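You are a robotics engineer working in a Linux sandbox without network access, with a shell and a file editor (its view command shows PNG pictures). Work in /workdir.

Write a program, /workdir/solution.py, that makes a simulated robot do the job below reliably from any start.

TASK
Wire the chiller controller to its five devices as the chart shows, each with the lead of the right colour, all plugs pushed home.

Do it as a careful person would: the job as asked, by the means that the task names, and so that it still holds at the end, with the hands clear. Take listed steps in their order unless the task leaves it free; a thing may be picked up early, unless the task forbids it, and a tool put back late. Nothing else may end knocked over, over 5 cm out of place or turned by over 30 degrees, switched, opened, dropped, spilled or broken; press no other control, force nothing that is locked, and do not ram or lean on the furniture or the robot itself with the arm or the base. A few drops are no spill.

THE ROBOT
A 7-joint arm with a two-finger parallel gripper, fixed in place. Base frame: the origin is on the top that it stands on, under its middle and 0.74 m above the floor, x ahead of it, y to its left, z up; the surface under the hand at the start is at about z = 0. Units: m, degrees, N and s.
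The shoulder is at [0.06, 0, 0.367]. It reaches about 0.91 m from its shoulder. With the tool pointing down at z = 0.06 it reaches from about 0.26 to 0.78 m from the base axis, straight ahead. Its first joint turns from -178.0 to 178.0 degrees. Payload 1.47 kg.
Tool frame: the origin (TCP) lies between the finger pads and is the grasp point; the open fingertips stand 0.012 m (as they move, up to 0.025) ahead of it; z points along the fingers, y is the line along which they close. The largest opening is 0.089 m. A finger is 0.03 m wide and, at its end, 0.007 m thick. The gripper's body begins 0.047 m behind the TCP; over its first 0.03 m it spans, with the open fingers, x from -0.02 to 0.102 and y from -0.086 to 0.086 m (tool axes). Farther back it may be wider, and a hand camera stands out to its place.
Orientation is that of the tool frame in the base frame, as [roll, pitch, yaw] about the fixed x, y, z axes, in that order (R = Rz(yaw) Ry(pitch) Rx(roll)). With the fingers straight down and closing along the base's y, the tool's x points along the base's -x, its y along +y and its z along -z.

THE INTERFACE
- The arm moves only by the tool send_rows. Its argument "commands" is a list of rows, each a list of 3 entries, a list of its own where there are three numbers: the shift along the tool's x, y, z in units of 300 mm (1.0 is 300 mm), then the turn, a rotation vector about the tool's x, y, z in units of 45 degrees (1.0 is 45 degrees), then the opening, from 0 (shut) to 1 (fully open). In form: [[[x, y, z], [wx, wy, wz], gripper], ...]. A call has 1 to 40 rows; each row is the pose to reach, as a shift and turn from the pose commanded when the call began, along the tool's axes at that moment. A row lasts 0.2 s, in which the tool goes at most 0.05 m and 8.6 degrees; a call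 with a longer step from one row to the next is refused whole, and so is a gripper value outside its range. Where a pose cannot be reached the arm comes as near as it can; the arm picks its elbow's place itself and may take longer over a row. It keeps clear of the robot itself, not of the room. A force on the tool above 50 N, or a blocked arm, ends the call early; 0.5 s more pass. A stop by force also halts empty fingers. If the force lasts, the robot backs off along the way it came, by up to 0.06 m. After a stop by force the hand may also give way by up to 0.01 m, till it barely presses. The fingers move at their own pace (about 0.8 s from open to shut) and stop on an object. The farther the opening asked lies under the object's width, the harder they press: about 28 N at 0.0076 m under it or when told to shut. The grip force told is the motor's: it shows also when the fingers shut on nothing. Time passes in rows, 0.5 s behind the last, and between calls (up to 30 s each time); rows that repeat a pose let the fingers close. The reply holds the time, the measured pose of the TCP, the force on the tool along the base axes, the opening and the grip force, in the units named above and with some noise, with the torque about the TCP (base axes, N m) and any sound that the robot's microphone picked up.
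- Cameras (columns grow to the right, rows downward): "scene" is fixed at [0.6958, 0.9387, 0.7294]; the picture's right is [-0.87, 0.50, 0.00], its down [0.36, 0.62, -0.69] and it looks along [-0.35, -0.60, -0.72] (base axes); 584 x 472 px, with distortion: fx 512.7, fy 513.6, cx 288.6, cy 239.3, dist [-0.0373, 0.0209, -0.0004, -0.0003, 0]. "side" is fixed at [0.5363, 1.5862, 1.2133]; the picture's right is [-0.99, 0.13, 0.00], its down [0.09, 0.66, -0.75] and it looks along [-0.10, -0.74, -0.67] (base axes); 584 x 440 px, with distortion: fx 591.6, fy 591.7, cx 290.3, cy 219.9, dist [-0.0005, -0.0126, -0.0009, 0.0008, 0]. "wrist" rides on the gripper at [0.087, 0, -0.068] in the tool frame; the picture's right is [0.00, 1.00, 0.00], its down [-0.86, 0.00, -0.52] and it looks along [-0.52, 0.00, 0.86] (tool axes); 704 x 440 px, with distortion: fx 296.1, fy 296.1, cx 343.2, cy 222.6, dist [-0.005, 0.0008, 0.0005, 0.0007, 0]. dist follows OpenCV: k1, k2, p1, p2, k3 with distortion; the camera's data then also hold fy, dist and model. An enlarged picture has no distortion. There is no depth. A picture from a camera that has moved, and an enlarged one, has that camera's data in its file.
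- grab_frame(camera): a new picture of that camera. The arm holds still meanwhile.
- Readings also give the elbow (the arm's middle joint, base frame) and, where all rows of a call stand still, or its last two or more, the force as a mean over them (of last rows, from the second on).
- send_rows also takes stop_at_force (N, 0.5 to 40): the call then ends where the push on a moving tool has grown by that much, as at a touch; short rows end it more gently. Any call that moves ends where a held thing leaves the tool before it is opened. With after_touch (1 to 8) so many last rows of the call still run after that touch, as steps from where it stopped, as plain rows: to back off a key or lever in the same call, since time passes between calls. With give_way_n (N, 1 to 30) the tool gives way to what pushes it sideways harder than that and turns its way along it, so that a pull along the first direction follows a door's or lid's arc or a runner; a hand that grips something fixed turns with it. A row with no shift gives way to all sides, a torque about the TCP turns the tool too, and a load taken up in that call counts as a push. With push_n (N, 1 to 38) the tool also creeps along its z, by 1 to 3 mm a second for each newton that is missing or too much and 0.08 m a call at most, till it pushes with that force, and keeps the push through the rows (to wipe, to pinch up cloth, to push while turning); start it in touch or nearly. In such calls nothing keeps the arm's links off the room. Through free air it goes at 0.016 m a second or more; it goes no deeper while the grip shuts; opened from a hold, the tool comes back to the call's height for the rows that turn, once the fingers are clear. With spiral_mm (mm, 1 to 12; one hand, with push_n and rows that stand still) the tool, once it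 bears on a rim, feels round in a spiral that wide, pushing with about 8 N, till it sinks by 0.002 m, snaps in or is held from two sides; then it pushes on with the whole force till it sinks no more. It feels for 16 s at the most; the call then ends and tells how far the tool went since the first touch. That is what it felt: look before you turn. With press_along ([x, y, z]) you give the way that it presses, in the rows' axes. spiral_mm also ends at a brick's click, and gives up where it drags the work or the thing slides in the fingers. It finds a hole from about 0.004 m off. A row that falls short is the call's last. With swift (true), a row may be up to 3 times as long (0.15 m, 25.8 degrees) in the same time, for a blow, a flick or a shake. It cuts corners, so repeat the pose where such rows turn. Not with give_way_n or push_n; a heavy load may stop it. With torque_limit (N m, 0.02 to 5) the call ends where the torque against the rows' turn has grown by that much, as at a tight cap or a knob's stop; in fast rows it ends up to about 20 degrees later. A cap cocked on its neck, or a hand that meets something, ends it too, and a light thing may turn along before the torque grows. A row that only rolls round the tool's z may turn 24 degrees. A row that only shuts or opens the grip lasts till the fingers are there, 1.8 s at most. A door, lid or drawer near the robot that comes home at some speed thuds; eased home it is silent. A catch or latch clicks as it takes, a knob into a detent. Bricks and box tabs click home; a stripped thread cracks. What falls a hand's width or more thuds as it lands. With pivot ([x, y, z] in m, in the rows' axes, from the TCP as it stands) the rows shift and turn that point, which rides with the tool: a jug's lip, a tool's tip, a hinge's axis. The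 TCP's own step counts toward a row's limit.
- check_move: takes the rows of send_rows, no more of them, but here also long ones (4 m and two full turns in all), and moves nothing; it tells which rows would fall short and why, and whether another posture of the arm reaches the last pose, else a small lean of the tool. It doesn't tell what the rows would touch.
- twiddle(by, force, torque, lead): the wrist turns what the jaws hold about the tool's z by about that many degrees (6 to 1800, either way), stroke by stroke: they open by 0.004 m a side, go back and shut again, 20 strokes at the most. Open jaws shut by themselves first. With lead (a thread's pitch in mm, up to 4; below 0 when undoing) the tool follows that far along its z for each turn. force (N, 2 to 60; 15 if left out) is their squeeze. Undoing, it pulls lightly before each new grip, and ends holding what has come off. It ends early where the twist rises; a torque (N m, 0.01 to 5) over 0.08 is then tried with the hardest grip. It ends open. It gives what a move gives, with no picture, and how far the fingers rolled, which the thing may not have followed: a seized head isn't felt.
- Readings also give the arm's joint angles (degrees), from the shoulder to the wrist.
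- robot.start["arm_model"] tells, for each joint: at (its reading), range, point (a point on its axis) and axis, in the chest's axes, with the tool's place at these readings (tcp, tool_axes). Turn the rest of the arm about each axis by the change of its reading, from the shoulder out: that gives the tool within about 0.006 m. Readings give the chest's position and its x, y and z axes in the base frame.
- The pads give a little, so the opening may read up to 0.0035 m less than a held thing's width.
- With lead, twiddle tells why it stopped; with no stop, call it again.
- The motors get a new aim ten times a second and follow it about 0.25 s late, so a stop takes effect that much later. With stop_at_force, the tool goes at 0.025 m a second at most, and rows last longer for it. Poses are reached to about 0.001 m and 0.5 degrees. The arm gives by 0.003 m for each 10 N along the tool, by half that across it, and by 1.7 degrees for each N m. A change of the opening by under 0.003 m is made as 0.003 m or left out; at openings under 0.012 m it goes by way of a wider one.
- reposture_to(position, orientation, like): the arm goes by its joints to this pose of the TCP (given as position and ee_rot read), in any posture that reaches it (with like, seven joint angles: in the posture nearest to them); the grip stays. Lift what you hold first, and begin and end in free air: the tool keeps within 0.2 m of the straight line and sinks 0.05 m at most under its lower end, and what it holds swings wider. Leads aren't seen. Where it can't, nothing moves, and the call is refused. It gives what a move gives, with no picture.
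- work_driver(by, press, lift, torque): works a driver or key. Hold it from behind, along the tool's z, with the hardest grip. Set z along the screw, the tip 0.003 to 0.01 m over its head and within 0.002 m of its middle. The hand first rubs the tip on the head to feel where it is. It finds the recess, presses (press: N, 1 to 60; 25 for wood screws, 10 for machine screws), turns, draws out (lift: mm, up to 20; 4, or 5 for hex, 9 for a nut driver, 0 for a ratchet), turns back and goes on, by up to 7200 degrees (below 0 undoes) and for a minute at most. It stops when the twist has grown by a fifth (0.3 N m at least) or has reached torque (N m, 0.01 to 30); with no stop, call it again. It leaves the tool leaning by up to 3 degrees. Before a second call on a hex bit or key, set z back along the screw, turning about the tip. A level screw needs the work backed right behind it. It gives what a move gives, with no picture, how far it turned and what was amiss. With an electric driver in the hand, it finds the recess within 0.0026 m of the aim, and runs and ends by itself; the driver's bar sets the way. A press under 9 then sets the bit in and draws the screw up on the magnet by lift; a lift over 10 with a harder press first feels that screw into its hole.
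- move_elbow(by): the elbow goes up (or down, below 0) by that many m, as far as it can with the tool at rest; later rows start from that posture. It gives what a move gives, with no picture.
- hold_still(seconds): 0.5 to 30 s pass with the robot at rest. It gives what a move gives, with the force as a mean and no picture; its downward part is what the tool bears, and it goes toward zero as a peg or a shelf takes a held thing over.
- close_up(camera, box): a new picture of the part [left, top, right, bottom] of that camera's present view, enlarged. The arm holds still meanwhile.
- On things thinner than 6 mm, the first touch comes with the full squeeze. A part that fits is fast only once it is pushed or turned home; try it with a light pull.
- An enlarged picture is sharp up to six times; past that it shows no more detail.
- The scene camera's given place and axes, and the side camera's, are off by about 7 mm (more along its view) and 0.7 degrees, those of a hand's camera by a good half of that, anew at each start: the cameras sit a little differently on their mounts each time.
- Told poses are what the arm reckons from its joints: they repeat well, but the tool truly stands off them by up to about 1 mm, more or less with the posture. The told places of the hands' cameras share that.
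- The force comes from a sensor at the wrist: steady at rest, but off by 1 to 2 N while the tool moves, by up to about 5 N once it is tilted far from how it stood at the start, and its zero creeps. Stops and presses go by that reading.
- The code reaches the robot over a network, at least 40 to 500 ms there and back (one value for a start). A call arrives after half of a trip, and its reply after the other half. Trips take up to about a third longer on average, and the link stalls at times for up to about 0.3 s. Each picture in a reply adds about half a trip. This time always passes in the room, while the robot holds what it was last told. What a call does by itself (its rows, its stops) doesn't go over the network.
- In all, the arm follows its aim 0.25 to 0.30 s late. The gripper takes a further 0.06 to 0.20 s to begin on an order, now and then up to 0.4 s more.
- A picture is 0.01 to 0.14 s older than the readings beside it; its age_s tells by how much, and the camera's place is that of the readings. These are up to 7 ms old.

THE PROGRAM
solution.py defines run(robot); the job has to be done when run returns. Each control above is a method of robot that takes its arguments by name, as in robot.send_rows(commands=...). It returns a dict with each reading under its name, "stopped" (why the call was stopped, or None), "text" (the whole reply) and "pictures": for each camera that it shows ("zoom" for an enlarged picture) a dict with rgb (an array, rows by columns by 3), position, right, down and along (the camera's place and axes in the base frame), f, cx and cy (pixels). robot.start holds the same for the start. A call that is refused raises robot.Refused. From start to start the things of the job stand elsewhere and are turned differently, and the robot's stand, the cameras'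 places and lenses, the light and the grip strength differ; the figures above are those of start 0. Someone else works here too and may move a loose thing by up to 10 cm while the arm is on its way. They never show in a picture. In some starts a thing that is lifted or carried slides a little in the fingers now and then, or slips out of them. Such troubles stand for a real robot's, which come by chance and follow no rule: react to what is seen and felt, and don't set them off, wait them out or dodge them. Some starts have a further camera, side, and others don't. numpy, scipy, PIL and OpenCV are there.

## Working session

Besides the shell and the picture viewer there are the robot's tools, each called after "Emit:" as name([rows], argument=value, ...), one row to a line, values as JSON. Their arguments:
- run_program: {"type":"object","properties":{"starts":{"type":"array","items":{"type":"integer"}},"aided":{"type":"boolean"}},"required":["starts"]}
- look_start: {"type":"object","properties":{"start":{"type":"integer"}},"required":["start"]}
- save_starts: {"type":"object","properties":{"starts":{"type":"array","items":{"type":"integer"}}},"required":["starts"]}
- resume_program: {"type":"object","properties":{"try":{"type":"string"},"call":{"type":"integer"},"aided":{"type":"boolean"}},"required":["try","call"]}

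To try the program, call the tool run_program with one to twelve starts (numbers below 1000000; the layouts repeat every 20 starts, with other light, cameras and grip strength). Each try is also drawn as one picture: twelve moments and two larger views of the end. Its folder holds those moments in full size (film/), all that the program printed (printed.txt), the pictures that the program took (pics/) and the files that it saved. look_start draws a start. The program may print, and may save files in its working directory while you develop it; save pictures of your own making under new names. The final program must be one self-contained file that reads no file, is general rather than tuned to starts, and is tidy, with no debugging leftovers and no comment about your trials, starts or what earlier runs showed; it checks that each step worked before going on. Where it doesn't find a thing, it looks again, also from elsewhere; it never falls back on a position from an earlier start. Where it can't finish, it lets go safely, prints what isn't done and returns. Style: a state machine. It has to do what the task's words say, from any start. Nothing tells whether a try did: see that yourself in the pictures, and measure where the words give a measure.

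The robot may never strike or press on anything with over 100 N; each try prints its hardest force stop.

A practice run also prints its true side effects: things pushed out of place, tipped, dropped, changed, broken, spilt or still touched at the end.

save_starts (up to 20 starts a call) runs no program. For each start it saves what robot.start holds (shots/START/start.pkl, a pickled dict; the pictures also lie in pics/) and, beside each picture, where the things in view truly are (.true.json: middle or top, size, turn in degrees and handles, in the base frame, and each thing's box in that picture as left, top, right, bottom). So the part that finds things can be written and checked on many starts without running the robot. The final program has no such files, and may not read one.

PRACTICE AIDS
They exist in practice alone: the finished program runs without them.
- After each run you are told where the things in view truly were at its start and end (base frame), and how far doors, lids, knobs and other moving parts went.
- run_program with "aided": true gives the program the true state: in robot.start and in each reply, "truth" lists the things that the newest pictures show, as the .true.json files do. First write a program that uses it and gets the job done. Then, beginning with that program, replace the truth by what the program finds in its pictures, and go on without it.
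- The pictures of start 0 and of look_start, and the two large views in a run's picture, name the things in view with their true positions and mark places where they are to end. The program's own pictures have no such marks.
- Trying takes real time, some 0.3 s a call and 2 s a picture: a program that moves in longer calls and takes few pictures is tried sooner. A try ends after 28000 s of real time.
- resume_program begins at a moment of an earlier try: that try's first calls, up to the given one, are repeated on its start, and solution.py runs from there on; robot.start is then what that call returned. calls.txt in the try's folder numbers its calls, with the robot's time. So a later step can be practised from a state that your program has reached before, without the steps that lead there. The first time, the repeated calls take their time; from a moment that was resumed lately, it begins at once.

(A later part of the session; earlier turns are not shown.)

View /workdir/tmp/m.png

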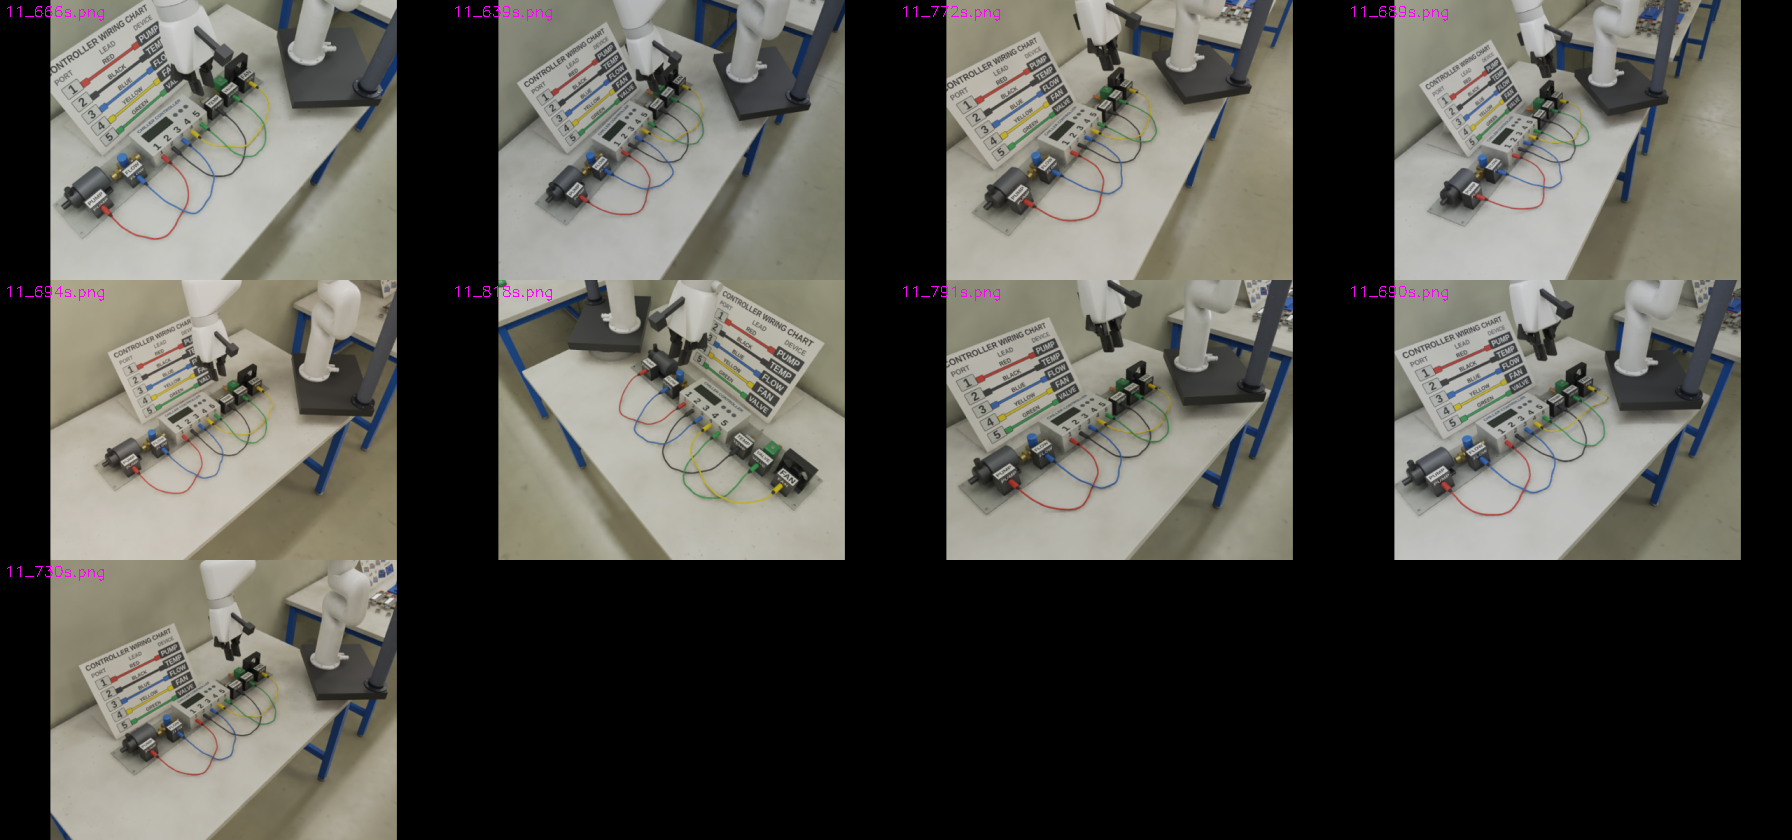

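Emit:
run_program(starts=[110,111,112,113,114,115,116,117,118,119])

```text
start 110: the program ran to its end; ended at 703 s after 378 calls; force stops 0; side effects: none; picture: runs/025_start110/film.png
truly, at the start (base frame, m): red lead middle [0.433, 0.316, 0.003]; red plug middle [0.589, 0.472, 0.007], turned -45.0 degrees; red plug middle [0.278, 0.161, 0.007], turned -45.0 degrees; blue lead middle [0.322, 0.292, 0.003]; blue plug middle [0.424, 0.487, 0.007], turned 146.0 degrees; blue plug middle [0.221, 0.096, 0.007], turned -26.0 degrees; black lead middle [0.505, 0.346, 0.003]; black plug middle [0.663, 0.5, 0.007], turned -46.0 degrees; black plug middle [0.346, 0.195, 0.007], turned 134.0 degrees; green lead middle [0.391, 0.381, 0.005]; green plug middle [0.539, 0.542, 0.007], turned -38.0 degrees; green plug middle [0.23, 0.231, 0.007], turned 137.0 degrees; yellow lead middle [0.413, 0.367, 0.004]; yellow plug middle [0.578, 0.51, 0.007], turned 135.0 degrees; yellow plug middle [0.221, 0.271, 0.007], turned -79.0 degrees; wiring chart middle [0.687, 0.036, 0.133], turned -134.0 degrees
truly, at the end (base frame, m): red lead middle [0.564, 0.478, 0.017]; red plug middle [0.714, 0.481, 0.04], turned 43.0 degrees; red plug middle [0.562, 0.329, 0.04], turned 71.0 degrees; blue lead middle [0.474, 0.391, 0.021]; blue plug middle [0.626, 0.395, 0.04], turned -133.0 degrees; blue plug middle [0.504, 0.273, 0.04], turned -135.0 degrees; black lead middle [0.388, 0.305, 0.017]; black plug middle [0.393, 0.161, 0.04], turned -125.0 degrees; black plug middle [0.533, 0.301, 0.04], turned -138.0 degrees; green lead middle [0.32, 0.244, 0.021]; green plug middle [0.341, 0.108, 0.04], turned -152.0 degrees; green plug middle [0.449, 0.216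, 0.04], turned -131.0 degrees; yellow lead middle [0.316, 0.214, 0.025]; yellow plug middle [0.281, 0.048, 0.04], turned 45.0 degrees; yellow plug middle [0.477, 0.244, 0.04], turned 45.0 degrees
All five leads are wired and pushed home.

start 111: the program ran to its end; ended at 752 s after 377 calls; force stops 0; side effects: none; picture: runs/025_start111/film.png
truly, at the start (base frame, m): red lead middle [0.39, 0.172, 0.004]; red plug middle [0.546, 0.325, 0.007], turned -40.0 degrees; red plug middle [0.222, 0.03, 0.007], turned 131.0 degrees; blue lead middle [0.339, 0.281, 0.007]; blue plug middle [0.464, 0.461, 0.007], turned -40.0 degrees; blue plug middle [0.212, 0.102, 0.007], turned 143.0 degrees; black lead middle [0.535, 0.297, 0.003]; black plug middle [0.676, 0.466, 0.007], turned -40.0 degrees; black plug middle [0.392, 0.13, 0.007], turned 140.0 degrees; green lead middle [0.408, 0.325, 0.003]; green plug middle [0.566, 0.477, 0.007], turned -46.0 degrees; green plug middle [0.242, 0.181, 0.007], turned 131.0 degrees; yellow lead middle [0.448, 0.25, 0.004]; yellow plug middle [0.576, 0.428, 0.007], turned 140.0 degrees; yellow plug middle [0.317, 0.074, 0.007], turned -43.0 degrees
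truly, at the end (base frame, m): red lead middle [0.6, 0.444, 0.018]; red plug middle [0.749, 0.446, 0.04], turned 44.0 degrees; red plug middle [0.597, 0.294, 0.04], turned 47.0 degrees; blue lead middle [0.522, 0.375, 0.021]; blue plug middle [0.662, 0.359, 0.04], turned -136.0 degrees; blue plug middle [0.541, 0.237, 0.04], turned -134.0 degrees; black lead middle [0.419, 0.265, 0.021]; black plug middle [0.569, 0.266, 0.04], turned -136.0 degrees; black plug middle [0.429, 0.126, 0.04], turned -135.0 degrees; green lead middle [0.357, 0.21, 0.021]; green plug middle [0.376, 0.073, 0.04], turned 98.0 degrees; green plug middle [0.483, 0.182, 0.04], turned -128.0 degrees; yellow lead middle [0.348, 0.172, 0.018]; yellow plug middle [0.512, 0.209, 0.04], turned 45.0 degrees; yellow plug middle [0.316, 0.013, 0.04], turned 49.0 degrees; wiring chart middle [0.749, 0.071, 0.133], turned -133.0 degrees
lay_out: reposture_to was refused: it found no way there; nothing moved
All five leads are wired and pushed home.

start 112: the program ran to its end; ended at 714 s after 354 calls; force stops 0; side effects: none; picture: runs/025_start112/film.png
truly, at the start (base frame, m): red lead middle [0.363, 0.387, 0.003]; red plug middle [0.518, 0.542, 0.007], turned -45.0 degrees; red plug middle [0.207, 0.231, 0.007], turned -45.0 degrees; blue lead middle [0.304, 0.527, 0.003]; blue plug middle [0.474, 0.667, 0.007], turned 129.0 degrees; blue plug middle [0.134, 0.388, 0.007], turned -50.0 degrees; black lead middle [0.45, 0.431, 0.003]; black plug middle [0.603, 0.588, 0.007], turned -45.0 degrees; black plug middle [0.294, 0.276, 0.007], turned 135.0 degrees; green lead middle [0.281, 0.419, 0.003]; green plug middle [0.428, 0.583, 0.007], turned -42.0 degrees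; green plug middle [0.133, 0.257, 0.007], turned 138.0 degrees; yellow lead middle [0.371, 0.463, 0.003]; yellow plug middle [0.519, 0.625, 0.007], turned 138.0 degrees; yellow plug middle [0.224, 0.3, 0.007], turned -42.0 degrees
truly, at the end (base frame, m): red lead middle [0.494, 0.549, 0.019]; red plug middle [0.643, 0.552, 0.04], turned 44.0 degrees; red plug middle [0.491, 0.4, 0.04], turned 45.0 degrees; blue lead middle [0.419, 0.483, 0.02]; blue plug middle [0.435, 0.343, 0.04], turned 49.0 degrees; blue plug middle [0.556, 0.465, 0.04], turned 53.0 degrees; black lead middle [0.319, 0.377, 0.018]; black plug middle [0.323, 0.232, 0.04], turned -133.0 degrees; black plug middle [0.463, 0.372, 0.04], turned -137.0 degrees; green lead middle [0.248, 0.314, 0.02]; green plug middle [0.269, 0.179, 0.04], turned 48.0 degrees; green plug middle [0.378, 0.287, 0.04], turned -127.0 degrees; yellow lead middle [0.242, 0.281, 0.023]; yellow plug middle [0.21, 0.119, 0.04], turned -137.0 degrees; yellow plug middle [0.406, 0.315, 0.04], turned 89.0 degrees
All five leads are wired and pushed home.

start 113: the program ran to its end; ended at 1058 s after 513 calls; force stops 0; side effects: none; picture: runs/025_start113/film.png
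truly, at the start (base frame, m): red lead middle [0.288, -0.421, 0.003]; red plug middle [0.451, -0.569, 0.007], turned 48.0 degrees; red plug middle [0.125, -0.273, 0.007], turned -132.0 degrees; blue lead middle [0.392, -0.328, 0.003]; blue plug middle [0.555, -0.475, 0.007], turned 47.0 degrees; blue plug middle [0.229, -0.18, 0.007], turned -132.0 degrees; black lead middle [0.359, -0.517, 0.003]; black plug middle [0.527, -0.658, 0.007], turned -131.0 degrees; black plug middle [0.193, -0.373, 0.007], turned 49.0 degrees; green lead middle [0.418, -0.461, 0.003]; green plug middle [0.56, -0.629, 0.007], turned -141.0 degrees; green plug middle [0.278, -0.292, 0.007], turned 40.0 degrees; yellow lead middle [0.323, -0.422, 0.005]; yellow plug middle [0.432, -0.611, 0.007], turned -163.0 degrees; yellow plug middle [0.178, -0.259, 0.007], turned 47.0 degrees; wiring chart middle [0.145, -0.763, 0.133], turned 139.0 degrees
truly, at the end (base frame, m): red lead middle [0.483, -0.569, 0.017]; red plug middle [0.329, -0.562, 0.04], turned 138.0 degrees; red plug middle [0.483, -0.713, 0.04], turned 131.0 degrees; blue lead middle [0.388, -0.474, 0.021]; blue plug middle [0.394, -0.626, 0.04], turned 140.0 degrees; blue plug middle [0.272, -0.505, 0.04], turned 135.0 degrees; black lead middle [0.301, -0.383, 0.019]; black plug middle [0.161, -0.394, 0.04], turned 139.0 degrees; black plug middle [0.301, -0.533, 0.04], turned 134.0 degrees; green lead middle [0.245, -0.333, 0.027]; green plug middle [0.216, -0.449, 0.04], turned -43.0 degrees; green plug middle [0.108, -0.341, 0.04], turned 135.0 degrees; yellow lead middle [0.212, -0.313, 0.025]; yellow plug middle [0.048, -0.281, 0.04], turned -48.0 degrees; yellow plug middle [0.244, -0.477, 0.04], turned -42.0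 degrees
All five leads are wired and pushed home.

start 114: the program ran to its end; ended at 770 s after 358 calls; force stops 0; side effects: none; picture: runs/025_start114/film.png
truly, at the start (base frame, m): red lead middle [0.379, 0.31, 0.003]; red plug middle [0.525, 0.474, 0.007], turned -41.0 degrees; red plug middle [0.232, 0.146, 0.007], turned -41.0 degrees; blue lead middle [0.347, 0.512, 0.003]; blue plug middle [0.505, 0.665, 0.007], turned 134.0 degrees; blue plug middle [0.189, 0.36, 0.007], turned -46.0 degrees; black lead middle [0.504, 0.408, 0.003]; black plug middle [0.65, 0.573, 0.007], turned -42.0 degrees; black plug middle [0.356, 0.246, 0.007], turned 138.0 degrees; green lead middle [0.313, 0.414, 0.003]; green plug middle [0.478, 0.56, 0.007], turned -49.0 degrees; green plug middle [0.147, 0.271, 0.007], turned 131.0 degrees; yellow lead middle [0.411, 0.423, 0.003]; yellow plug middle [0.563, 0.582, 0.007], turned 136.0 degrees; yellow plug middle [0.259, 0.265, 0.007], turned -44.0 degrees
truly, at the end (base frame, m): red lead middle [0.529, 0.514, 0.019]; red plug middle [0.678, 0.517, 0.04], turned 44.0 degrees; red plug middle [0.526, 0.365, 0.04], turned 43.0 degrees; blue lead middle [0.451, 0.445, 0.02]; blue plug middle [0.47, 0.308, 0.04], turned 48.0 degrees; blue plug middle [0.591, 0.43, 0.04], turned 52.0 degrees; black lead middle [0.353, 0.342, 0.018]; black plug middle [0.358, 0.196, 0.04], turned 46.0 degrees; black plug middle [0.498, 0.336, 0.04], turned -151.0 degrees; green lead middle [0.282, 0.277, 0.02]; green plug middle [0.305, 0.143, 0.041], turned 53.0 degrees; green plug middle [0.413, 0.252, 0.04], turned 43.0 degrees; yellow lead middle [0.277, 0.246, 0.023]; yellow plug middle [0.245,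 0.083, 0.04], turned -136.0 degrees; yellow plug middle [0.441, 0.28, 0.04], turned 65.0 degrees; wiring chart middle [0.682, 0.146, 0.133], turned -133.0 degrees
All five leads are wired and pushed home.

start 115: the program ran to its end; ended at 677 s after 359 calls; force stops 0; side effects: none; picture: runs/025_start115/film.png
truly, at the start (base frame, m): red lead middle [0.458, 0.254, 0.003]; red plug middle [0.603, 0.419, 0.007], turned -41.0 degrees; red plug middle [0.312, 0.089, 0.007], turned -41.0 degrees; blue lead middle [0.475, 0.438, 0.003]; blue plug middle [0.632, 0.59, 0.007], turned 138.0 degrees; blue plug middle [0.314, 0.289, 0.007], turned -42.0 degrees; black lead middle [0.544, 0.324, 0.003]; black plug middle [0.691, 0.487, 0.007], turned -42.0 degrees; black plug middle [0.395, 0.163, 0.007], turned 138.0 degrees; green lead middle [0.387, 0.281, 0.004]; green plug middle [0.465, 0.483, 0.007], turned -15.0 degrees; green plug middle [0.259, 0.106, 0.007], turned 138.0 degrees; yellow lead middle [0.43, 0.366, 0.004]; yellow plug middle [0.524, 0.56, 0.007], turned -11.0 degrees; yellow plug middle [0.297, 0.193, 0.007], turned 142.0 degrees; wiring chart middle [0.719, 0.034, 0.133], turned -133.0 degrees
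truly, at the end (base frame, m): red lead middle [0.602, 0.445, 0.018]; red plug middle [0.597, 0.294, 0.04], turned -133.0 degrees; red plug middle [0.749, 0.446, 0.039], turned -138.0 degrees; blue lead middle [0.526, 0.378, 0.02]; blue plug middle [0.541, 0.237, 0.04], turned 43.0 degrees; blue plug middle [0.662, 0.359, 0.04], turned 46.0 degrees; black lead middle [0.425, 0.272, 0.017]; black plug middle [0.429, 0.126, 0.04], turned -72.0 degrees; black plug middle [0.569, 0.266, 0.04], turned -141.0 degrees; green lead middle [0.353, 0.208, 0.02]; green plug middle [0.484, 0.181, 0.04], turned 32.0 degrees; green plug middle [0.376, 0.073, 0.04], turned -132.0 degrees; yellow lead middle [0.349, 0.176, 0.022]; yellow plug middle [0.316, 0.013, 0.04], turned -134.0 degrees; yellow plug middle [0.512, 0.209, 0.04], turned -137.0 degrees; wiring chart middle [0.719, 0.034, 0.133], turned -133.0 degrees
All five leads are wired and pushed home.

start 116: the program ran to its end; ended at 782 s after 403 calls; force stops 0; side effects: none; picture: runs/025_start116/film.png
truly, at the start (base frame, m): red lead middle [0.426, 0.183, 0.005]; red plug middle [0.586, 0.333, 0.007], turned -56.0 degrees; red plug middle [0.282, 0.017, 0.007], turned 140.0 degrees; blue lead middle [0.445, 0.407, 0.003]; blue plug middle [0.629, 0.525, 0.007], turned -54.0 degrees; blue plug middle [0.282, 0.266, 0.007], turned 144.0 degrees; black lead middle [0.483, 0.283, 0.003]; black plug middle [0.621, 0.454, 0.007], turned -37.0 degrees; black plug middle [0.335, 0.12, 0.007], turned 137.0 degrees; green lead middle [0.379, 0.309, 0.004]; green plug middle [0.521, 0.477, 0.007], turned -43.0 degrees; green plug middle [0.231, 0.147, 0.007], turned 137.0 degrees;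 yellow lead middle [0.55, 0.325, 0.003]; yellow plug middle [0.684, 0.499, 0.007], turned -35.0 degrees; yellow plug middle [0.415, 0.151, 0.007], turned -37.0 degrees
truly, at the end (base frame, m): red lead middle [0.562, 0.406, 0.019]; red plug middle [0.714, 0.411, 0.04], turned 35.0 degrees; red plug middle [0.562, 0.258, 0.04], turned -138.0 degrees; blue lead middle [0.49, 0.343, 0.02]; blue plug middle [0.505, 0.202, 0.04], turned 47.0 degrees; blue plug middle [0.627, 0.324, 0.04], turned 46.0 degrees; black lead middle [0.388, 0.236, 0.018]; black plug middle [0.393, 0.09, 0.04], turned 42.0 degrees; black plug middle [0.533, 0.23, 0.04], turned 172.0 degrees; green lead middle [0.316, 0.169, 0.018]; green plug middle [0.341, 0.037, 0.04], turned 45.0 degrees; green plug middle [0.449, 0.146, 0.04], turned 49.0 degrees; yellow lead middle [0.322, 0.142, 0.03]; yellow plug middle [0.477, 0.174, 0.04], turned 48.0 degrees; yellow plug middle [0.281, -0.023, 0.04], turned 39.0 degrees; wiring chart middle [0.725, 0.037, 0.133], turned -138.0 degrees
All five leads are wired and pushed home.

start 117: the program ran to its end; ended at 1147 s after 600 calls; force stops 5, the hardest at 64 N; side effects: none; picture: runs/025_start117/film.png
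truly, at the start (base frame, m): red lead middle [0.424, 0.224, 0.003]; red plug middle [0.58, 0.372, 0.007], turned 150.0 degrees; red plug middle [0.243, 0.101, 0.007], turned 38.0 degrees; blue lead middle [0.397, 0.417, 0.003]; blue plug middle [0.573, 0.548, 0.007], turned 126.0 degrees; blue plug middle [0.221, 0.285, 0.007], turned -53.0 degrees; black lead middle [0.511, 0.257, 0.004]; black plug middle [0.649, 0.427, 0.011], turned -37.0 degrees; black plug middle [0.364, 0.094, 0.007], turned 140.0 degrees; green lead middle [0.54, 0.37, 0.003]; green plug middle [0.73, 0.48, 0.007], turned -58.0 degrees; green plug middle [0.351, 0.26, 0.007], turned 129.0 degrees; yellow lead middle [0.405, 0.227, 0.006]; yellow plug middle [0.518, 0.415, 0.007], turned -28.0 degrees; yellow plug middle [0.266, 0.058, 0.007], turned 135.0 degrees
truly, at the end (base frame, m): red lead middle [0.587, 0.4, 0.024]; red plug middle [0.748, 0.446, 0.039], turned 42.0 degrees; red plug middle [0.597, 0.294, 0.04], turned 46.0 degrees; blue lead middle [0.522, 0.358, 0.024]; blue plug middle [0.54, 0.238, 0.04], turned 40.0 degrees; blue plug middle [0.662, 0.359, 0.04], turned 49.0 degrees; black lead middle [0.421, 0.268, 0.016]; black plug middle [0.569, 0.266, 0.039], turned -60.0 degrees; black plug middle [0.429, 0.126, 0.04], turned -141.0 degrees; green lead middle [0.353, 0.206, 0.021]; green plug middle [0.376, 0.073, 0.04], turned -136.0 degrees; green plug middle [0.484, 0.181, 0.04], turned -136.0 degrees; yellow lead middle [0.348, 0.176, 0.024]; yellow plug middle [0.512, 0.209, 0.04], turned 33.0 degrees; yellow plug middle [0.316, 0.013, 0.04], turned 47.0 degrees
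survey: a move was stopped: the force on the tool passed its limit at 64 N (the readings are from after the stop); the commanded pose is now the measured one
survey: a move was stopped: the force on the tool passed its limit at 61 N (the readings are from after the stop); the commanded pose is now the measured one
survey: a move was stopped: the force on the tool passed its limit at 59 N (the readings are from after the stop); the commanded pose is now the measured one
survey: a move was stopped: the force on the tool passed its limit at 58 N (the readings are from after the stop); the commanded pose is now the measured one
survey: a move was stopped: the force on the tool passed its limit at 62 N (the readings are from after the stop); the commanded pose is now the measured one
start_over: the plug has come out of socket 1
pick: the pictures of the plug do not agree
pick: the pictures of the plug do not agree
pick: the fingers did not close on the plug alone
put_back: the red lead is caught
put_back: the red lead is caught
All five leads are wired and pushed home.

start 118: the program ran to its end; ended at 816 s after 388 calls; force stops 0; side effects: none; picture: runs/025_start118/film.png
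truly, at the start (base frame, m): red lead middle [0.429, 0.239, 0.003]; red plug middle [0.583, 0.396, 0.007], turned -44.0 degrees; red plug middle [0.275, 0.082, 0.007], turned -44.0 degrees; blue lead middle [0.299, 0.241, 0.003]; blue plug middle [0.433, 0.415, 0.007], turned 142.0 degrees; blue plug middle [0.165, 0.067, 0.007], turned -33.0 degrees; black lead middle [0.499, 0.249, 0.003]; black plug middle [0.658, 0.401, 0.007], turned -47.0 degrees; black plug middle [0.338, 0.099, 0.007], turned 133.0 degrees; green lead middle [0.387, 0.289, 0.003]; green plug middle [0.539, 0.448, 0.007], turned -45.0 degrees; green plug middle [0.241, 0.125, 0.007], turned 141.0 degrees; yellow lead middle [0.436, 0.319, 0.003]; yellow plug middle [0.588, 0.478, 0.007], turned 136.0 degrees; yellow plug middle [0.284, 0.16, 0.007], turned -44.0 degrees
truly, at the end (base frame, m): red lead middle [0.564, 0.408, 0.018]; red plug middle [0.714, 0.411, 0.04], turned 42.0 degrees; red plug middle [0.562, 0.259, 0.04], turned -144.0 degrees; blue lead middle [0.488, 0.341, 0.02]; blue plug middle [0.627, 0.324, 0.04], turned -130.0 degrees; blue plug middle [0.505, 0.202, 0.04], turned -134.0 degrees; black lead middle [0.387, 0.235, 0.017]; black plug middle [0.534, 0.23, 0.04], turned -134.0 degrees; black plug middle [0.394, 0.09, 0.04], turned -138.0 degrees; green lead middle [0.322, 0.174, 0.02]; green plug middle [0.341, 0.037, 0.04], turned -133.0 degrees; green plug middle [0.449, 0.145, 0.04], turned -135.0 degrees; yellow lead middle [0.314, 0.141, 0.02]; yellow plug middle [0.477, 0.174, 0.04], turned 44.0 degrees; yellow plug middle [0.281, -0.023, 0.04], turned -133.0 degrees
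All five leads are wired and pushed home.

start 119: the program ran to its end; ended at 734 s after 380 calls; force stops 0; side effects: none; picture: runs/025_start119/film.png
truly, at the start (base frame, m): red lead middle [0.417, 0.233, 0.003]; red plug middle [0.573, 0.388, 0.007], turned 135.0 degrees; red plug middle [0.263, 0.075, 0.007], turned -41.0 degrees; blue lead middle [0.307, 0.221, 0.004]; blue plug middle [0.419, 0.41, 0.007], turned -74.0 degrees; blue plug middle [0.194, 0.033, 0.007], turned 149.0 degrees; black lead middle [0.53, 0.306, 0.003]; black plug middle [0.68, 0.467, 0.007], turned -43.0 degrees; black plug middle [0.378, 0.148, 0.007], turned 137.0 degrees; green lead middle [0.336, 0.309, 0.003]; green plug middle [0.512, 0.44, 0.007], turned -54.0 degrees; green plug middle [0.158, 0.18, 0.007], turned 126.0 degrees; yellow lead middle [0.403, 0.261, 0.004]; yellow plug middle [0.55, 0.423, 0.007], turned -45.0 degrees; yellow plug middle [0.288, 0.077, 0.008], turned 166.0 degrees
truly, at the end (base frame, m): red lead middle [0.565, 0.409, 0.019]; red plug middle [0.714, 0.411, 0.04], turned 43.0 degrees; red plug middle [0.562, 0.259, 0.04], turned -159.0 degrees; blue lead middle [0.488, 0.341, 0.02]; blue plug middle [0.627, 0.324, 0.04], turned -136.0 degrees; blue plug middle [0.505, 0.202, 0.04], turned -130.0 degrees; black lead middle [0.389, 0.236, 0.017]; black plug middle [0.394, 0.09, 0.04], turned 21.0 degrees; black plug middle [0.533, 0.23, 0.04], turned -138.0 degrees; green lead middle [0.317, 0.17, 0.02]; green plug middle [0.449, 0.145, 0.04], turned 45.0 degrees; green plug middle [0.34, 0.037, 0.04], turned 44.0 degrees; yellow lead middle [0.313, 0.141, 0.023]; yellow plug middle [0.281, -0.023,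 0.04], turned -135.0 degrees; yellow plug middle [0.477, 0.174, 0.04], turned 175.0 degrees
All five leads are wired and pushed home.
```

```bash
cd /workdir; awk '{printf "%s:%s:%s ", $1,$2,substr($4,1,4)} END{print ""}' runs/024_start102/calls.txt | fold -w 220 | tail -32; ls runs/024_start102/pics | grep png | tr '\n' ' '
```

```text
1:1.0:send 2:2.7:send 3:2.8:grab 4:6.9:repo 5:7.0:grab 6:10.5:repo 7:10.6:clos 8:12.1:repo 9:12.2:clos 10:14.3:repo 11:14.4:clos 12:16.3:repo 13:16.4:clos 14:18.8:repo 15:18.9:clos 16:20.8:repo 17:20.9:clos 18:23.4:repo 
19:23.5:clos 20:26.7:repo 21:26.8:clos 22:28.9:repo 23:29.1:clos 24:29.2:clos 25:29.4:clos 26:30.5:repo 27:30.6:grab 28:30.9:clos 29:36.3:send 30:38.1:repo 31:38.2:clos 32:38.4:clos 33:42.6:repo 34:42.7:clos 35:44.4:send
 36:47.6:send 37:49.0:send 38:50.1:send 39:53.9:send 40:61.4:send 41:63.9:repo 42:73.0:send 43:78.0:send 44:81.2:hold 45:83.6:send 46:87.5:send 47:88.7:repo 48:90.5:send 49:90.6:clos 50:92.9:send 51:94.8:send 52:94.9:clo
s 53:96.7:send 54:99.3:send 55:101.9:send 56:104.6:send 57:106.4:send 58:107.7:send 59:109.3:send 60:109.4:clos 61:110.8:send 62:112.3:repo 63:112.4:clos 64:112.6:clos 65:117.7:repo 66:117.8:clos 67:119.5:send 68:122.7:s
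end 69:124.1:send 70:125.2:send 71:129.0:send 72:131.8:repo 73:133.6:send 74:133.7:clos 75:136.0:send 76:138.0:send 77:138.1:clos 78:139.9:send 79:142.5:send 80:145.2:send 81:147.8:send 82:149.7:send 83:150.9:send 84:152
.4:send 85:152.5:clos 86:153.8:send 87:155.9:repo 88:156.0:clos 89:156.2:clos 90:160.3:repo 91:160.4:clos 92:162.7:send 93:165.9:send 94:167.6:send 95:168.6:send 96:172.5:send 97:180.6:send 98:183.2:repo 99:192.3:send 10
0:198.0:send 101:201.1:hold 102:203.6:send 103:208.1:send 104:209.2:repo 105:211.0:send 106:211.1:clos 107:212.7:send 108:214.1:repo 109:215.7:send 110:217.6:send 111:219.1:send 112:220.9:send 113:222.8:repo 114:222.9:cl
os 115:223.1:clos 116:226.4:repo 117:226.5:clos 118:228.3:send 119:231.3:send 120:232.8:send 121:233.8:send 122:237.7:send 123:245.4:send 124:246.5:repo 125:255.7:send 126:257.8:send 127:260.9:hold 128:263.3:send 129:267
.8:send 130:268.9:repo 131:270.8:send 132:270.9:clos 133:273.3:send 134:275.2:send 135:275.3:clos 136:277.1:send 137:279.8:send 138:282.4:send 139:285.1:send 140:287.9:send 141:289.7:send 142:291.2:send 143:292.6:send 14
4:292.7:clos 145:294.1:send 146:295.5:repo 147:295.6:clos 148:295.8:clos 149:300.5:repo 150:300.6:clos 151:302.4:send 152:305.5:send 153:306.9:send 154:308.0:send 155:311.8:send 156:314.8:repo 157:316.7:send 158:316.8:cl
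os 159:319.0:send 160:320.9:send 161:321.0:clos 162:322.8:send 163:325.5:send 164:328.1:send 165:330.8:send 166:333.4:send 167:335.2:send 168:336.5:send 169:337.9:send 170:338.0:clos 171:339.4:send 172:341.2:repo 173:341
.3:clos 174:341.5:clos 175:344.4:repo 176:344.5:clos 177:344.6:clos 178:348.1:repo 179:348.2:clos 180:348.4:clos 181:352.2:repo 182:353.7:send 183:356.8:send 184:358.2:send 185:362.5:send 186:374.2:send 187:378.0:send 18
8:379.4:send 189:381.3:send 190:383.2:repo 191:383.3:clos 192:383.4:clos 193:385.9:repo 194:386.0:clos 195:387.8:send 196:390.5:send 197:391.9:send 198:393.0:send 199:396.4:send 200:404.0:send 201:406.4:repo 202:415.6:se
nd 203:418.1:send 204:421.2:hold 205:423.6:send 206:427.8:send 207:429.1:repo 208:431.0:send 209:431.1:clos 210:433.8:send 211:436.2:send 212:436.3:clos 213:438.5:send 214:441.2:send 215:443.8:send 216:445.5:send 217:446
.8:send 218:449.3:repo 219:451.2:send 220:453.3:send 221:454.6:send 222:456.4:send 223:458.2:repo 224:458.3:clos 225:458.5:clos 226:460.8:repo 227:460.9:clos 228:462.6:send 229:465.8:send 230:467.2:send 231:468.2:send 23
2:472.1:send 233:479.7:send 234:481.5:repo 235:490.5:send 236:493.3:send 237:496.4:hold 238:498.9:send 239:503.2:send 240:504.7:repo 241:506.5:send 242:506.6:clos 243:508.7:send 244:510.8:send 245:510.9:clos 246:512.8:se
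nd 247:515.5:send 248:518.1:send 249:520.0:send 250:521.4:send 251:523.1:send 252:523.2:clos 253:524.5:send 254:526.3:repo 255:526.4:clos 256:526.6:clos 257:529.2:repo 258:529.3:clos 259:531.3:send 260:534.4:send 261:535
.9:send 262:536.9:send 263:540.8:send 264:542.6:repo 265:544.5:send 266:544.5:clos 267:546.9:send 268:548.8:send 269:548.9:clos 270:550.7:send 271:553.4:send 272:556.0:send 273:558.6:send 274:560.5:send 275:561.7:send 27
6:563.2:send 277:563.3:clos 278:564.6:send 279:566.2:repo 280:566.4:clos 281:566.5:clos 282:568.6:repo 283:568.7:clos 284:568.9:clos 285:571.5:repo 286:571.6:clos 287:571.7:clos 288:574.7:repo 289:574.8:clos 290:576.6:se
nd 291:579.7:send 292:581.1:send 293:582.2:send 294:586.0:send 295:593.6:send 296:596.6:repo 297:605.8:send 298:609.7:send 299:612.8:hold 300:615.2:send 301:619.3:send 302:620.4:repo 303:622.3:send 304:622.4:clos 305:624
.2:send 306:626.1:send 307:626.2:clos 308:628.0:send 309:630.6:send 310:633.3:send 311:635.1:send 312:636.6:send 313:638.2:send 314:638.3:clos 315:639.6:send 316:641.6:repo 317:641.7:clos 318:641.9:clos 319:645.6:repo 32
0:645.7:clos 321:647.4:send 322:650.5:send 323:652.0:send 324:653.0:send 325:656.8:send 326:659.3:repo 327:661.2:send 328:661.3:clos 329:663.5:send 330:665.4:send 331:665.5:clos 332:667.3:send 333:669.9:send 334:672.6:se
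nd 335:675.2:send 336:677.9:send 337:679.7:send 338:681.2:send 339:682.6:send 340:682.7:clos 341:684.1:send 342:685.6:repo 343:685.7:clos 344:685.8:clos 345:688.3:repo 346:688.4:clos 347:688.6:clos 348:691.6:repo 349:691
.7:clos 350:691.9:clos 351:695.4:repo 352:696.8:send 353:700.0:send 354:701.4:send 355:705.5:send 356:714.9:send 357:718.8:send 358:720.2:send 359:722.1:send 360:724.6:repo 361:724.7:clos 362:724.8:clos 363:727.9:repo 36
4:728.0:clos 365:730.5:send 366:733.7:send 367:735.1:send 368:736.2:send 369:740.0:send 370:747.4:send 371:750.0:repo 372:759.3:send 373:764.5:send 374:767.6:hold 375:770.1:send 376:774.5:send 377:775.7:repo 378:777.6:se
nd 379:777.7:clos 380:779.9:send 381:781.8:send 382:781.9:clos 383:783.7:send 384:786.3:send 385:789.0:send 386:791.6:send 387:794.2:send 388:796.9:send 389:798.7:send 390:800.0:send 391:801.4:send 392:801.5:clos 393:802
.9:send 394:804.5:repo 395:804.6:clos 396:804.8:clos 397:807.8:repo 398:807.9:clos 399:809.7:send 400:812.8:send 401:814.2:send 402:815.2:send 403:819.1:send 404:821.5:repo 405:823.3:send 406:823.4:clos 407:825.6:send 40
8:827.5:send 409:827.6:clos 410:829.4:send 411:832.1:send 412:834.7:send 413:837.4:send 414:840.0:send 415:842.7:send 416:844.5:send 417:846.0:send 418:847.6:send 419:847.7:clos 420:849.1:send 421:852.0:repo 422:853.2:se
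nd 423:853.3:clos 424:854.6:send 425:856.2:repo 426:857.4:send 427:857.5:clos 428:858.9:send 429:860.6:repo 430:861.6:send 431:861.8:clos 432:863.3:send 433:864.4:repo 434:865.5:send 435:865.5:clos 436:866.9:send 437:868
.0:repo 438:869.1:send 439:869.2:clos 440:870.5:send 441:871.6:repo 442:872.7:send 443:872.8:clos 444:874.1:send 445:875.2:repo 446:876.2:send 447:876.4:clos 448:877.7:send 449:878.9:repo 450:880.0:send 451:880.1:clos 45
2:881.4:send 453:882.6:repo 454:883.7:send 455:883.8:clos 456:885.1:send 457:886.4:repo 458:887.5:send 459:887.6:clos 460:888.9:send 461:891.0:repo 
000_scene.png 000_side.png 000_wrist.png 003_scene.png 005_wrist.png 008_zoom.png 010_zoom.png 012_zoom.png 015_zoom.png 017_zoom.png 019_zoom.png 022_zoom.png 024_zoom.png 027_zoom.png 028_zoom.png 029_zoom.png 031_wrist.png 032_zoom.png 036_zoom.png 037_zoom.png 040_zoom.png 061_zoom.png 065_zoom.png 075_zoom.png 078_zoom.png 079_zoom.png 082_zoom.png 092_zoom.png 095_zoom.png 105_zoom.png 109_zoom.png 110_zoom.png 112_zoom.png 131_zoom.png 140_zoom.png 141_zoom.png 143_zoom.png 161_zoom.png 165_zoom.png 175_zoom.png 178_zoom.png 179_zoom.png 181_zoom.png 190_zoom.png 193_zoom.png 203_zoom.png 207_zoom.png 208_zoom.png 210_zoom.png 211_zoom.png 213_zoom.png 214_zoom.png 227_zoom.png 228_zoom.png 230_zoom.png 247_zoom.png 250_zoom.png 263_zoom.png 264_zoom.png 266_zoom.png 283_zoom.png 286_zoom.png 293_zoom.png 296_zoom.png 297_zoom.png 299_zoom.png 308_zoom.png 311_zoom.png 320_zoom.png 323_zoom.png 324_zoom.png 326_zoom.png 327_zoom.png 329_zoom.png 330_zoom.png 332_zoom.png 348_zoom.png 352_zoom.png 359_zoom.png 362_zoom.png 363_zoom.png 365_zoom.png 374_zoom.png 377_zoom.png 386_zoom.png 389_zoom.png 390_zoom.png 392_zoom.png 393_zoom.png 395_zoom.png 396_zoom.png 408_zoom.png 409_zoom.png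 411_zoom.png 428_zoom.png 431_zoom.png 441_zoom.png 444_zoom.png 445_zoom.png 447_zoom.png 456_zoom.png 459_zoom.png 469_zoom.png 473_zoom.png 477_zoom.png 481_zoom.png 486_zoom.png 490_zoom.png 494_zoom.png 498_zoom.png 502_zoom.png 506_zoom.png 510_zoom.png 
```

View /workdir/runs/025_start117/film.png

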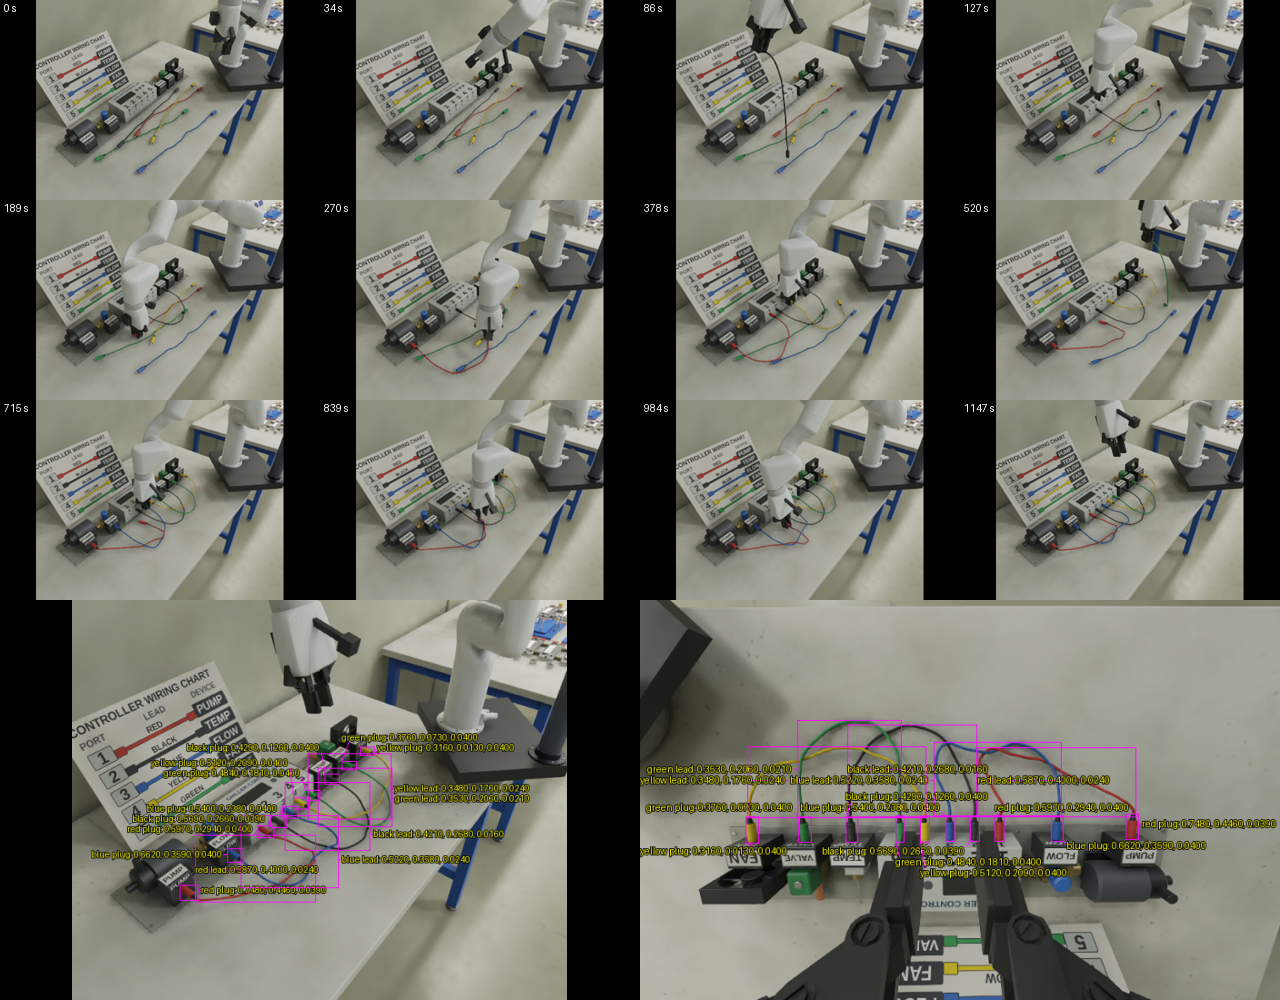

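```bash
cd /workdir; ls runs/025_start117/film; grep -v "send_rows$\|close_up$\|reposture_to$" runs/025_start117/calls.txt | head -30; awk '{printf "%s:%d:%s ", $1,$2,substr($4,1,1)} END{print ""}' runs/025_start117/calls.txt | fold -w 250; ls runs/025_start117/pics | grep png | sed 's/_zoom.png//' | tr '\n' ' '; cat runs/025_start117/pics/$(ls runs/025_start117/pics | grep json | sed -n 30p)
```

```text
00_0s.png
01_34s.png
02_86s.png
03_127s.png
04_189s.png
05_270s.png
06_378s.png
07_520s.png
08_715s.png
09_839s.png
10_984s.png
11_1147s.png
3 2.7 s grab_frame
5 7.4 s grab_frame
27 38.2 s grab_frame
44 95.3 s hold_still
101 221.9 s hold_still
157 347.8 s hold_still
241 517.0 s hold_still
298 643.5 s hold_still
1:1:s 2:2:s 3:2:g 4:7:r 5:7:g 6:11:r 7:12:c 8:14:r 9:14:c 10:16:r 11:17:c 12:19:r 13:20:c 14:22:r 15:23:c 16:25:r 17:25:c 18:27:r 19:28:c 20:31:r 21:32:c 22:34:r 23:34:c 24:35:c 25:35:c 26:37:r 27:38:g 28:38:c 29:44:s 30:46:r 31:47:c 32:47:c 33:51:r 
34:52:c 35:54:s 36:57:s 37:59:s 38:60:s 39:64:s 40:72:s 41:76:r 42:85:s 43:92:s 44:95:h 45:98:s 46:103:s 47:104:r 48:106:s 49:106:c 50:109:s 51:111:s 52:112:c 53:114:s 54:117:s 55:120:s 56:122:s 57:123:s 58:125:s 59:125:c 60:127:s 61:129:r 62:129:c 6
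3:129:c 64:133:r 65:133:c 66:135:s 67:139:s 68:140:s 69:142:s 70:146:s 71:148:r 72:150:s 73:150:c 74:153:s 75:155:s 76:155:c 77:157:s 78:160:s 79:163:s 80:166:s 81:169:s 82:171:s 83:172:s 84:174:s 85:175:c 86:176:s 87:178:r 88:179:c 89:179:c 90:183:r
 91:183:c 92:185:s 93:188:s 94:190:s 95:191:s 96:195:s 97:203:s 98:206:r 99:215:s 100:218:s 101:221:h 102:224:s 103:228:s 104:231:r 105:233:s 106:233:c 107:235:s 108:238:s 109:238:c 110:240:s 111:243:s 112:246:s 113:249:s 114:251:s 115:252:s 116:254:
s 117:254:c 118:256:s 119:258:r 120:259:c 121:259:c 122:263:r 123:263:c 124:265:s 125:268:s 126:270:s 127:271:s 128:275:s 129:277:r 130:279:s 131:280:c 132:282:s 133:285:s 134:285:c 135:287:s 136:290:s 137:293:s 138:295:s 139:296:s 140:298:s 141:298:
c 142:300:s 143:302:r 144:302:c 145:303:c 146:306:r 147:306:c 148:308:s 149:312:s 150:313:s 151:315:s 152:319:s 153:326:s 154:329:r 155:338:s 156:344:s 157:347:h 158:350:s 159:354:s 160:356:r 161:358:s 162:358:c 163:361:s 164:363:s 165:363:c 166:366:
s 167:369:s 168:371:s 169:374:s 170:376:s 171:378:s 172:380:s 173:380:c 174:381:s 175:383:r 176:384:c 177:384:c 178:387:r 179:388:c 180:390:s 181:393:s 182:395:s 183:396:s 184:400:s 185:402:r 186:404:s 187:404:c 188:407:s 189:409:s 190:410:c 191:412:
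s 192:415:s 193:417:s 194:420:s 195:421:s 196:423:s 197:423:c 198:425:s 199:427:r 200:427:c 201:428:c 202:430:r 203:431:c 204:431:c 205:434:r 206:435:c 207:435:c 208:438:r 209:440:s 210:443:s 211:445:s 212:450:s 213:453:s 214:456:s 215:458:s 216:460:
s 217:462:r 218:463:s 219:464:r 220:465:s 221:467:r 222:468:s 223:469:r 224:471:s 225:472:r 226:473:s 227:475:r 228:475:c 229:476:c 230:479:r 231:480:c 232:482:s 233:485:s 234:487:s 235:488:s 236:492:s 237:499:s 238:502:r 239:511:s 240:513:s 241:517:
h 242:519:s 243:524:s 244:525:r 245:527:s 246:527:c 247:530:s 248:532:s 249:532:c 250:534:s 251:537:s 252:540:s 253:543:s 254:546:s 255:548:s 256:549:s 257:551:s 258:552:c 259:553:s 260:555:r 261:555:c 262:556:c 263:559:r 264:559:c 265:561:s 266:565:
s 267:566:s 268:567:s 269:572:s 270:574:r 271:576:s 272:576:c 273:579:s 274:581:s 275:581:c 276:583:s 277:586:s 278:589:s 279:591:s 280:593:s 281:594:s 282:595:c 283:596:s 284:599:r 285:599:c 286:599:c 287:603:r 288:604:c 289:606:s 290:609:s 291:611:
s 292:612:s 293:616:s 294:624:s 295:627:r 296:637:s 297:640:s 298:643:h 299:646:s 300:650:s 301:651:r 302:653:s 303:654:c 304:656:s 305:658:s 306:658:c 307:660:s 308:663:s 309:666:s 310:669:s 311:671:s 312:672:s 313:674:s 314:674:c 315:676:s 316:678:
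r 317:678:c 318:679:c 319:682:r 320:682:c 321:684:s 322:688:s 323:689:s 324:691:s 325:695:s 326:697:r 327:699:s 328:700:c 329:702:s 330:704:s 331:704:c 332:707:s 333:709:s 334:712:s 335:715:s 336:718:s 337:720:s 338:721:s 339:723:s 340:724:c 341:725:
s 342:727:r 343:729:s 344:729:c 345:731:s 346:733:r 347:734:s 348:734:c 349:736:s 350:738:r 351:739:s 352:739:c 353:741:s 354:743:s 355:745:r 356:745:c 357:745:c 358:748:r 359:749:c 360:752:r 361:752:c 362:755:r 363:755:c 364:757:s 365:759:s 366:761:
r 367:761:c 368:762:c 369:764:r 370:765:c 371:765:c 372:768:r 373:768:c 374:771:r 375:771:c 376:774:r 377:775:c 378:777:s 379:779:s 380:781:r 381:781:c 382:782:c 383:784:r 384:784:c 385:785:c 386:788:r 387:788:c 388:788:c 389:791:r 390:793:s 391:796:
s 392:798:s 393:802:s 394:806:s 395:810:s 396:811:s 397:813:s 398:816:r 399:817:c 400:817:c 401:820:r 402:820:c 403:822:s 404:825:s 405:827:s 406:829:s 407:831:s 408:833:r 409:833:c 410:834:c 411:836:r 412:837:c 413:839:s 414:842:s 415:843:s 416:845:
s 417:848:s 418:851:s 419:852:s 420:854:s 421:856:s 422:858:r 423:858:c 424:859:c 425:861:r 426:861:c 427:861:c 428:864:r 429:864:c 430:865:c 431:867:r 432:868:c 433:870:s 434:873:s 435:874:s 436:876:s 437:879:s 438:883:s 439:884:s 440:886:s 441:888:
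s 442:890:r 443:890:c 444:890:c 445:893:r 446:893:c 447:893:c 448:896:r 449:896:c 450:897:c 451:900:r 452:902:s 453:905:s 454:907:s 455:910:s 456:914:s 457:918:s 458:919:s 459:921:s 460:925:r 461:925:c 462:926:c 463:928:r 464:929:c 465:931:s 466:934:
s 467:935:s 468:937:s 469:940:s 470:942:r 471:944:s 472:945:c 473:947:s 474:948:r 475:950:s 476:952:s 477:954:s 478:956:s 479:958:r 480:958:c 481:958:c 482:960:r 483:961:c 484:963:s 485:966:s 486:968:s 487:969:s 488:973:s 489:975:r 490:977:s 491:977:
c 492:979:s 493:981:r 494:983:s 495:985:s 496:986:s 497:988:s 498:990:r 499:990:c 500:991:c 501:993:r 502:993:c 503:995:s 504:999:s 505:1001:s 506:1002:s 507:1006:s 508:1008:r 509:1010:s 510:1010:c 511:1012:s 512:1014:r 513:1016:s 514:1018:s 515:1019
:s 516:1021:s 517:1023:r 518:1023:c 519:1024:c 520:1026:r 521:1026:c 522:1028:s 523:1032:s 524:1033:s 525:1034:s 526:1039:s 527:1040:r 528:1042:s 529:1043:c 530:1044:s 531:1046:r 532:1048:s 533:1050:s 534:1052:s 535:1054:s 536:1056:r 537:1056:c 538:1
056:c 539:1059:r 540:1059:c 541:1061:s 542:1064:s 543:1066:s 544:1067:s 545:1071:s 546:1073:r 547:1075:s 548:1076:c 549:1078:s 550:1080:s 551:1081:c 552:1083:s 553:1086:s 554:1089:s 555:1091:s 556:1092:s 557:1094:s 558:1095:c 559:1096:s 560:1098:r 56
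1:1100:s 562:1100:c 563:1101:s 564:1103:r 565:1105:s 566:1105:c 567:1107:s 568:1109:r 569:1110:s 570:1110:c 571:1112:s 572:1113:r 573:1114:s 574:1115:c 575:1116:s 576:1118:r 577:1119:s 578:1119:c 579:1121:s 580:1122:r 581:1123:s 582:1124:c 583:1125:s
 584:1127:r 585:1128:s 586:1128:c 587:1130:s 588:1131:r 589:1133:s 590:1133:c 591:1135:s 592:1136:r 593:1137:s 594:1138:c 595:1139:s 596:1141:r 597:1142:s 598:1142:c 599:1144:s 600:1147:r 
000_scene.png 000_side.png 000_wrist.png 003_scene.png 005_wrist.png 008 010 013 015 018 020 023 025 028 029 030 032_wrist.png 033 037 038 041 063 067 075 079 080 082 092 096 106 110 111 113 132 135 144 148 149 151 160 164 171 175 176 178 196 199 208 211 212 214 223 226 234 237 238 240 241 243 244 267 268 270 287 290 300 303 304 306 314 318 325 328 329 331 348 351 359 363 364 366 374 377 387 391 395 399 403 404 406 408 411 415 416 418 419 421 423 425 429 430 432 433 435 436 448 449 451 458 459 461 473 474 476 477 479 480 482 494 495 497 498 500 501 512 513 515 524 532 533 535 543 552 553 555 563 571 572 574 583 591 592 594 602 605 613 617 621 625 629 633 637 641 645 649 653 {"position": [0.3689, 0.1883, 0.1875], "right": [0.7075, 0.7067, -0.003], "down": [0.6107, -0.6092, 0.5058], "along": [0.3557, -0.3597, -0.8626], "f": 1301.5, "cx": 379.5, "cy": 302.5, "age_s": 0.049}
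```

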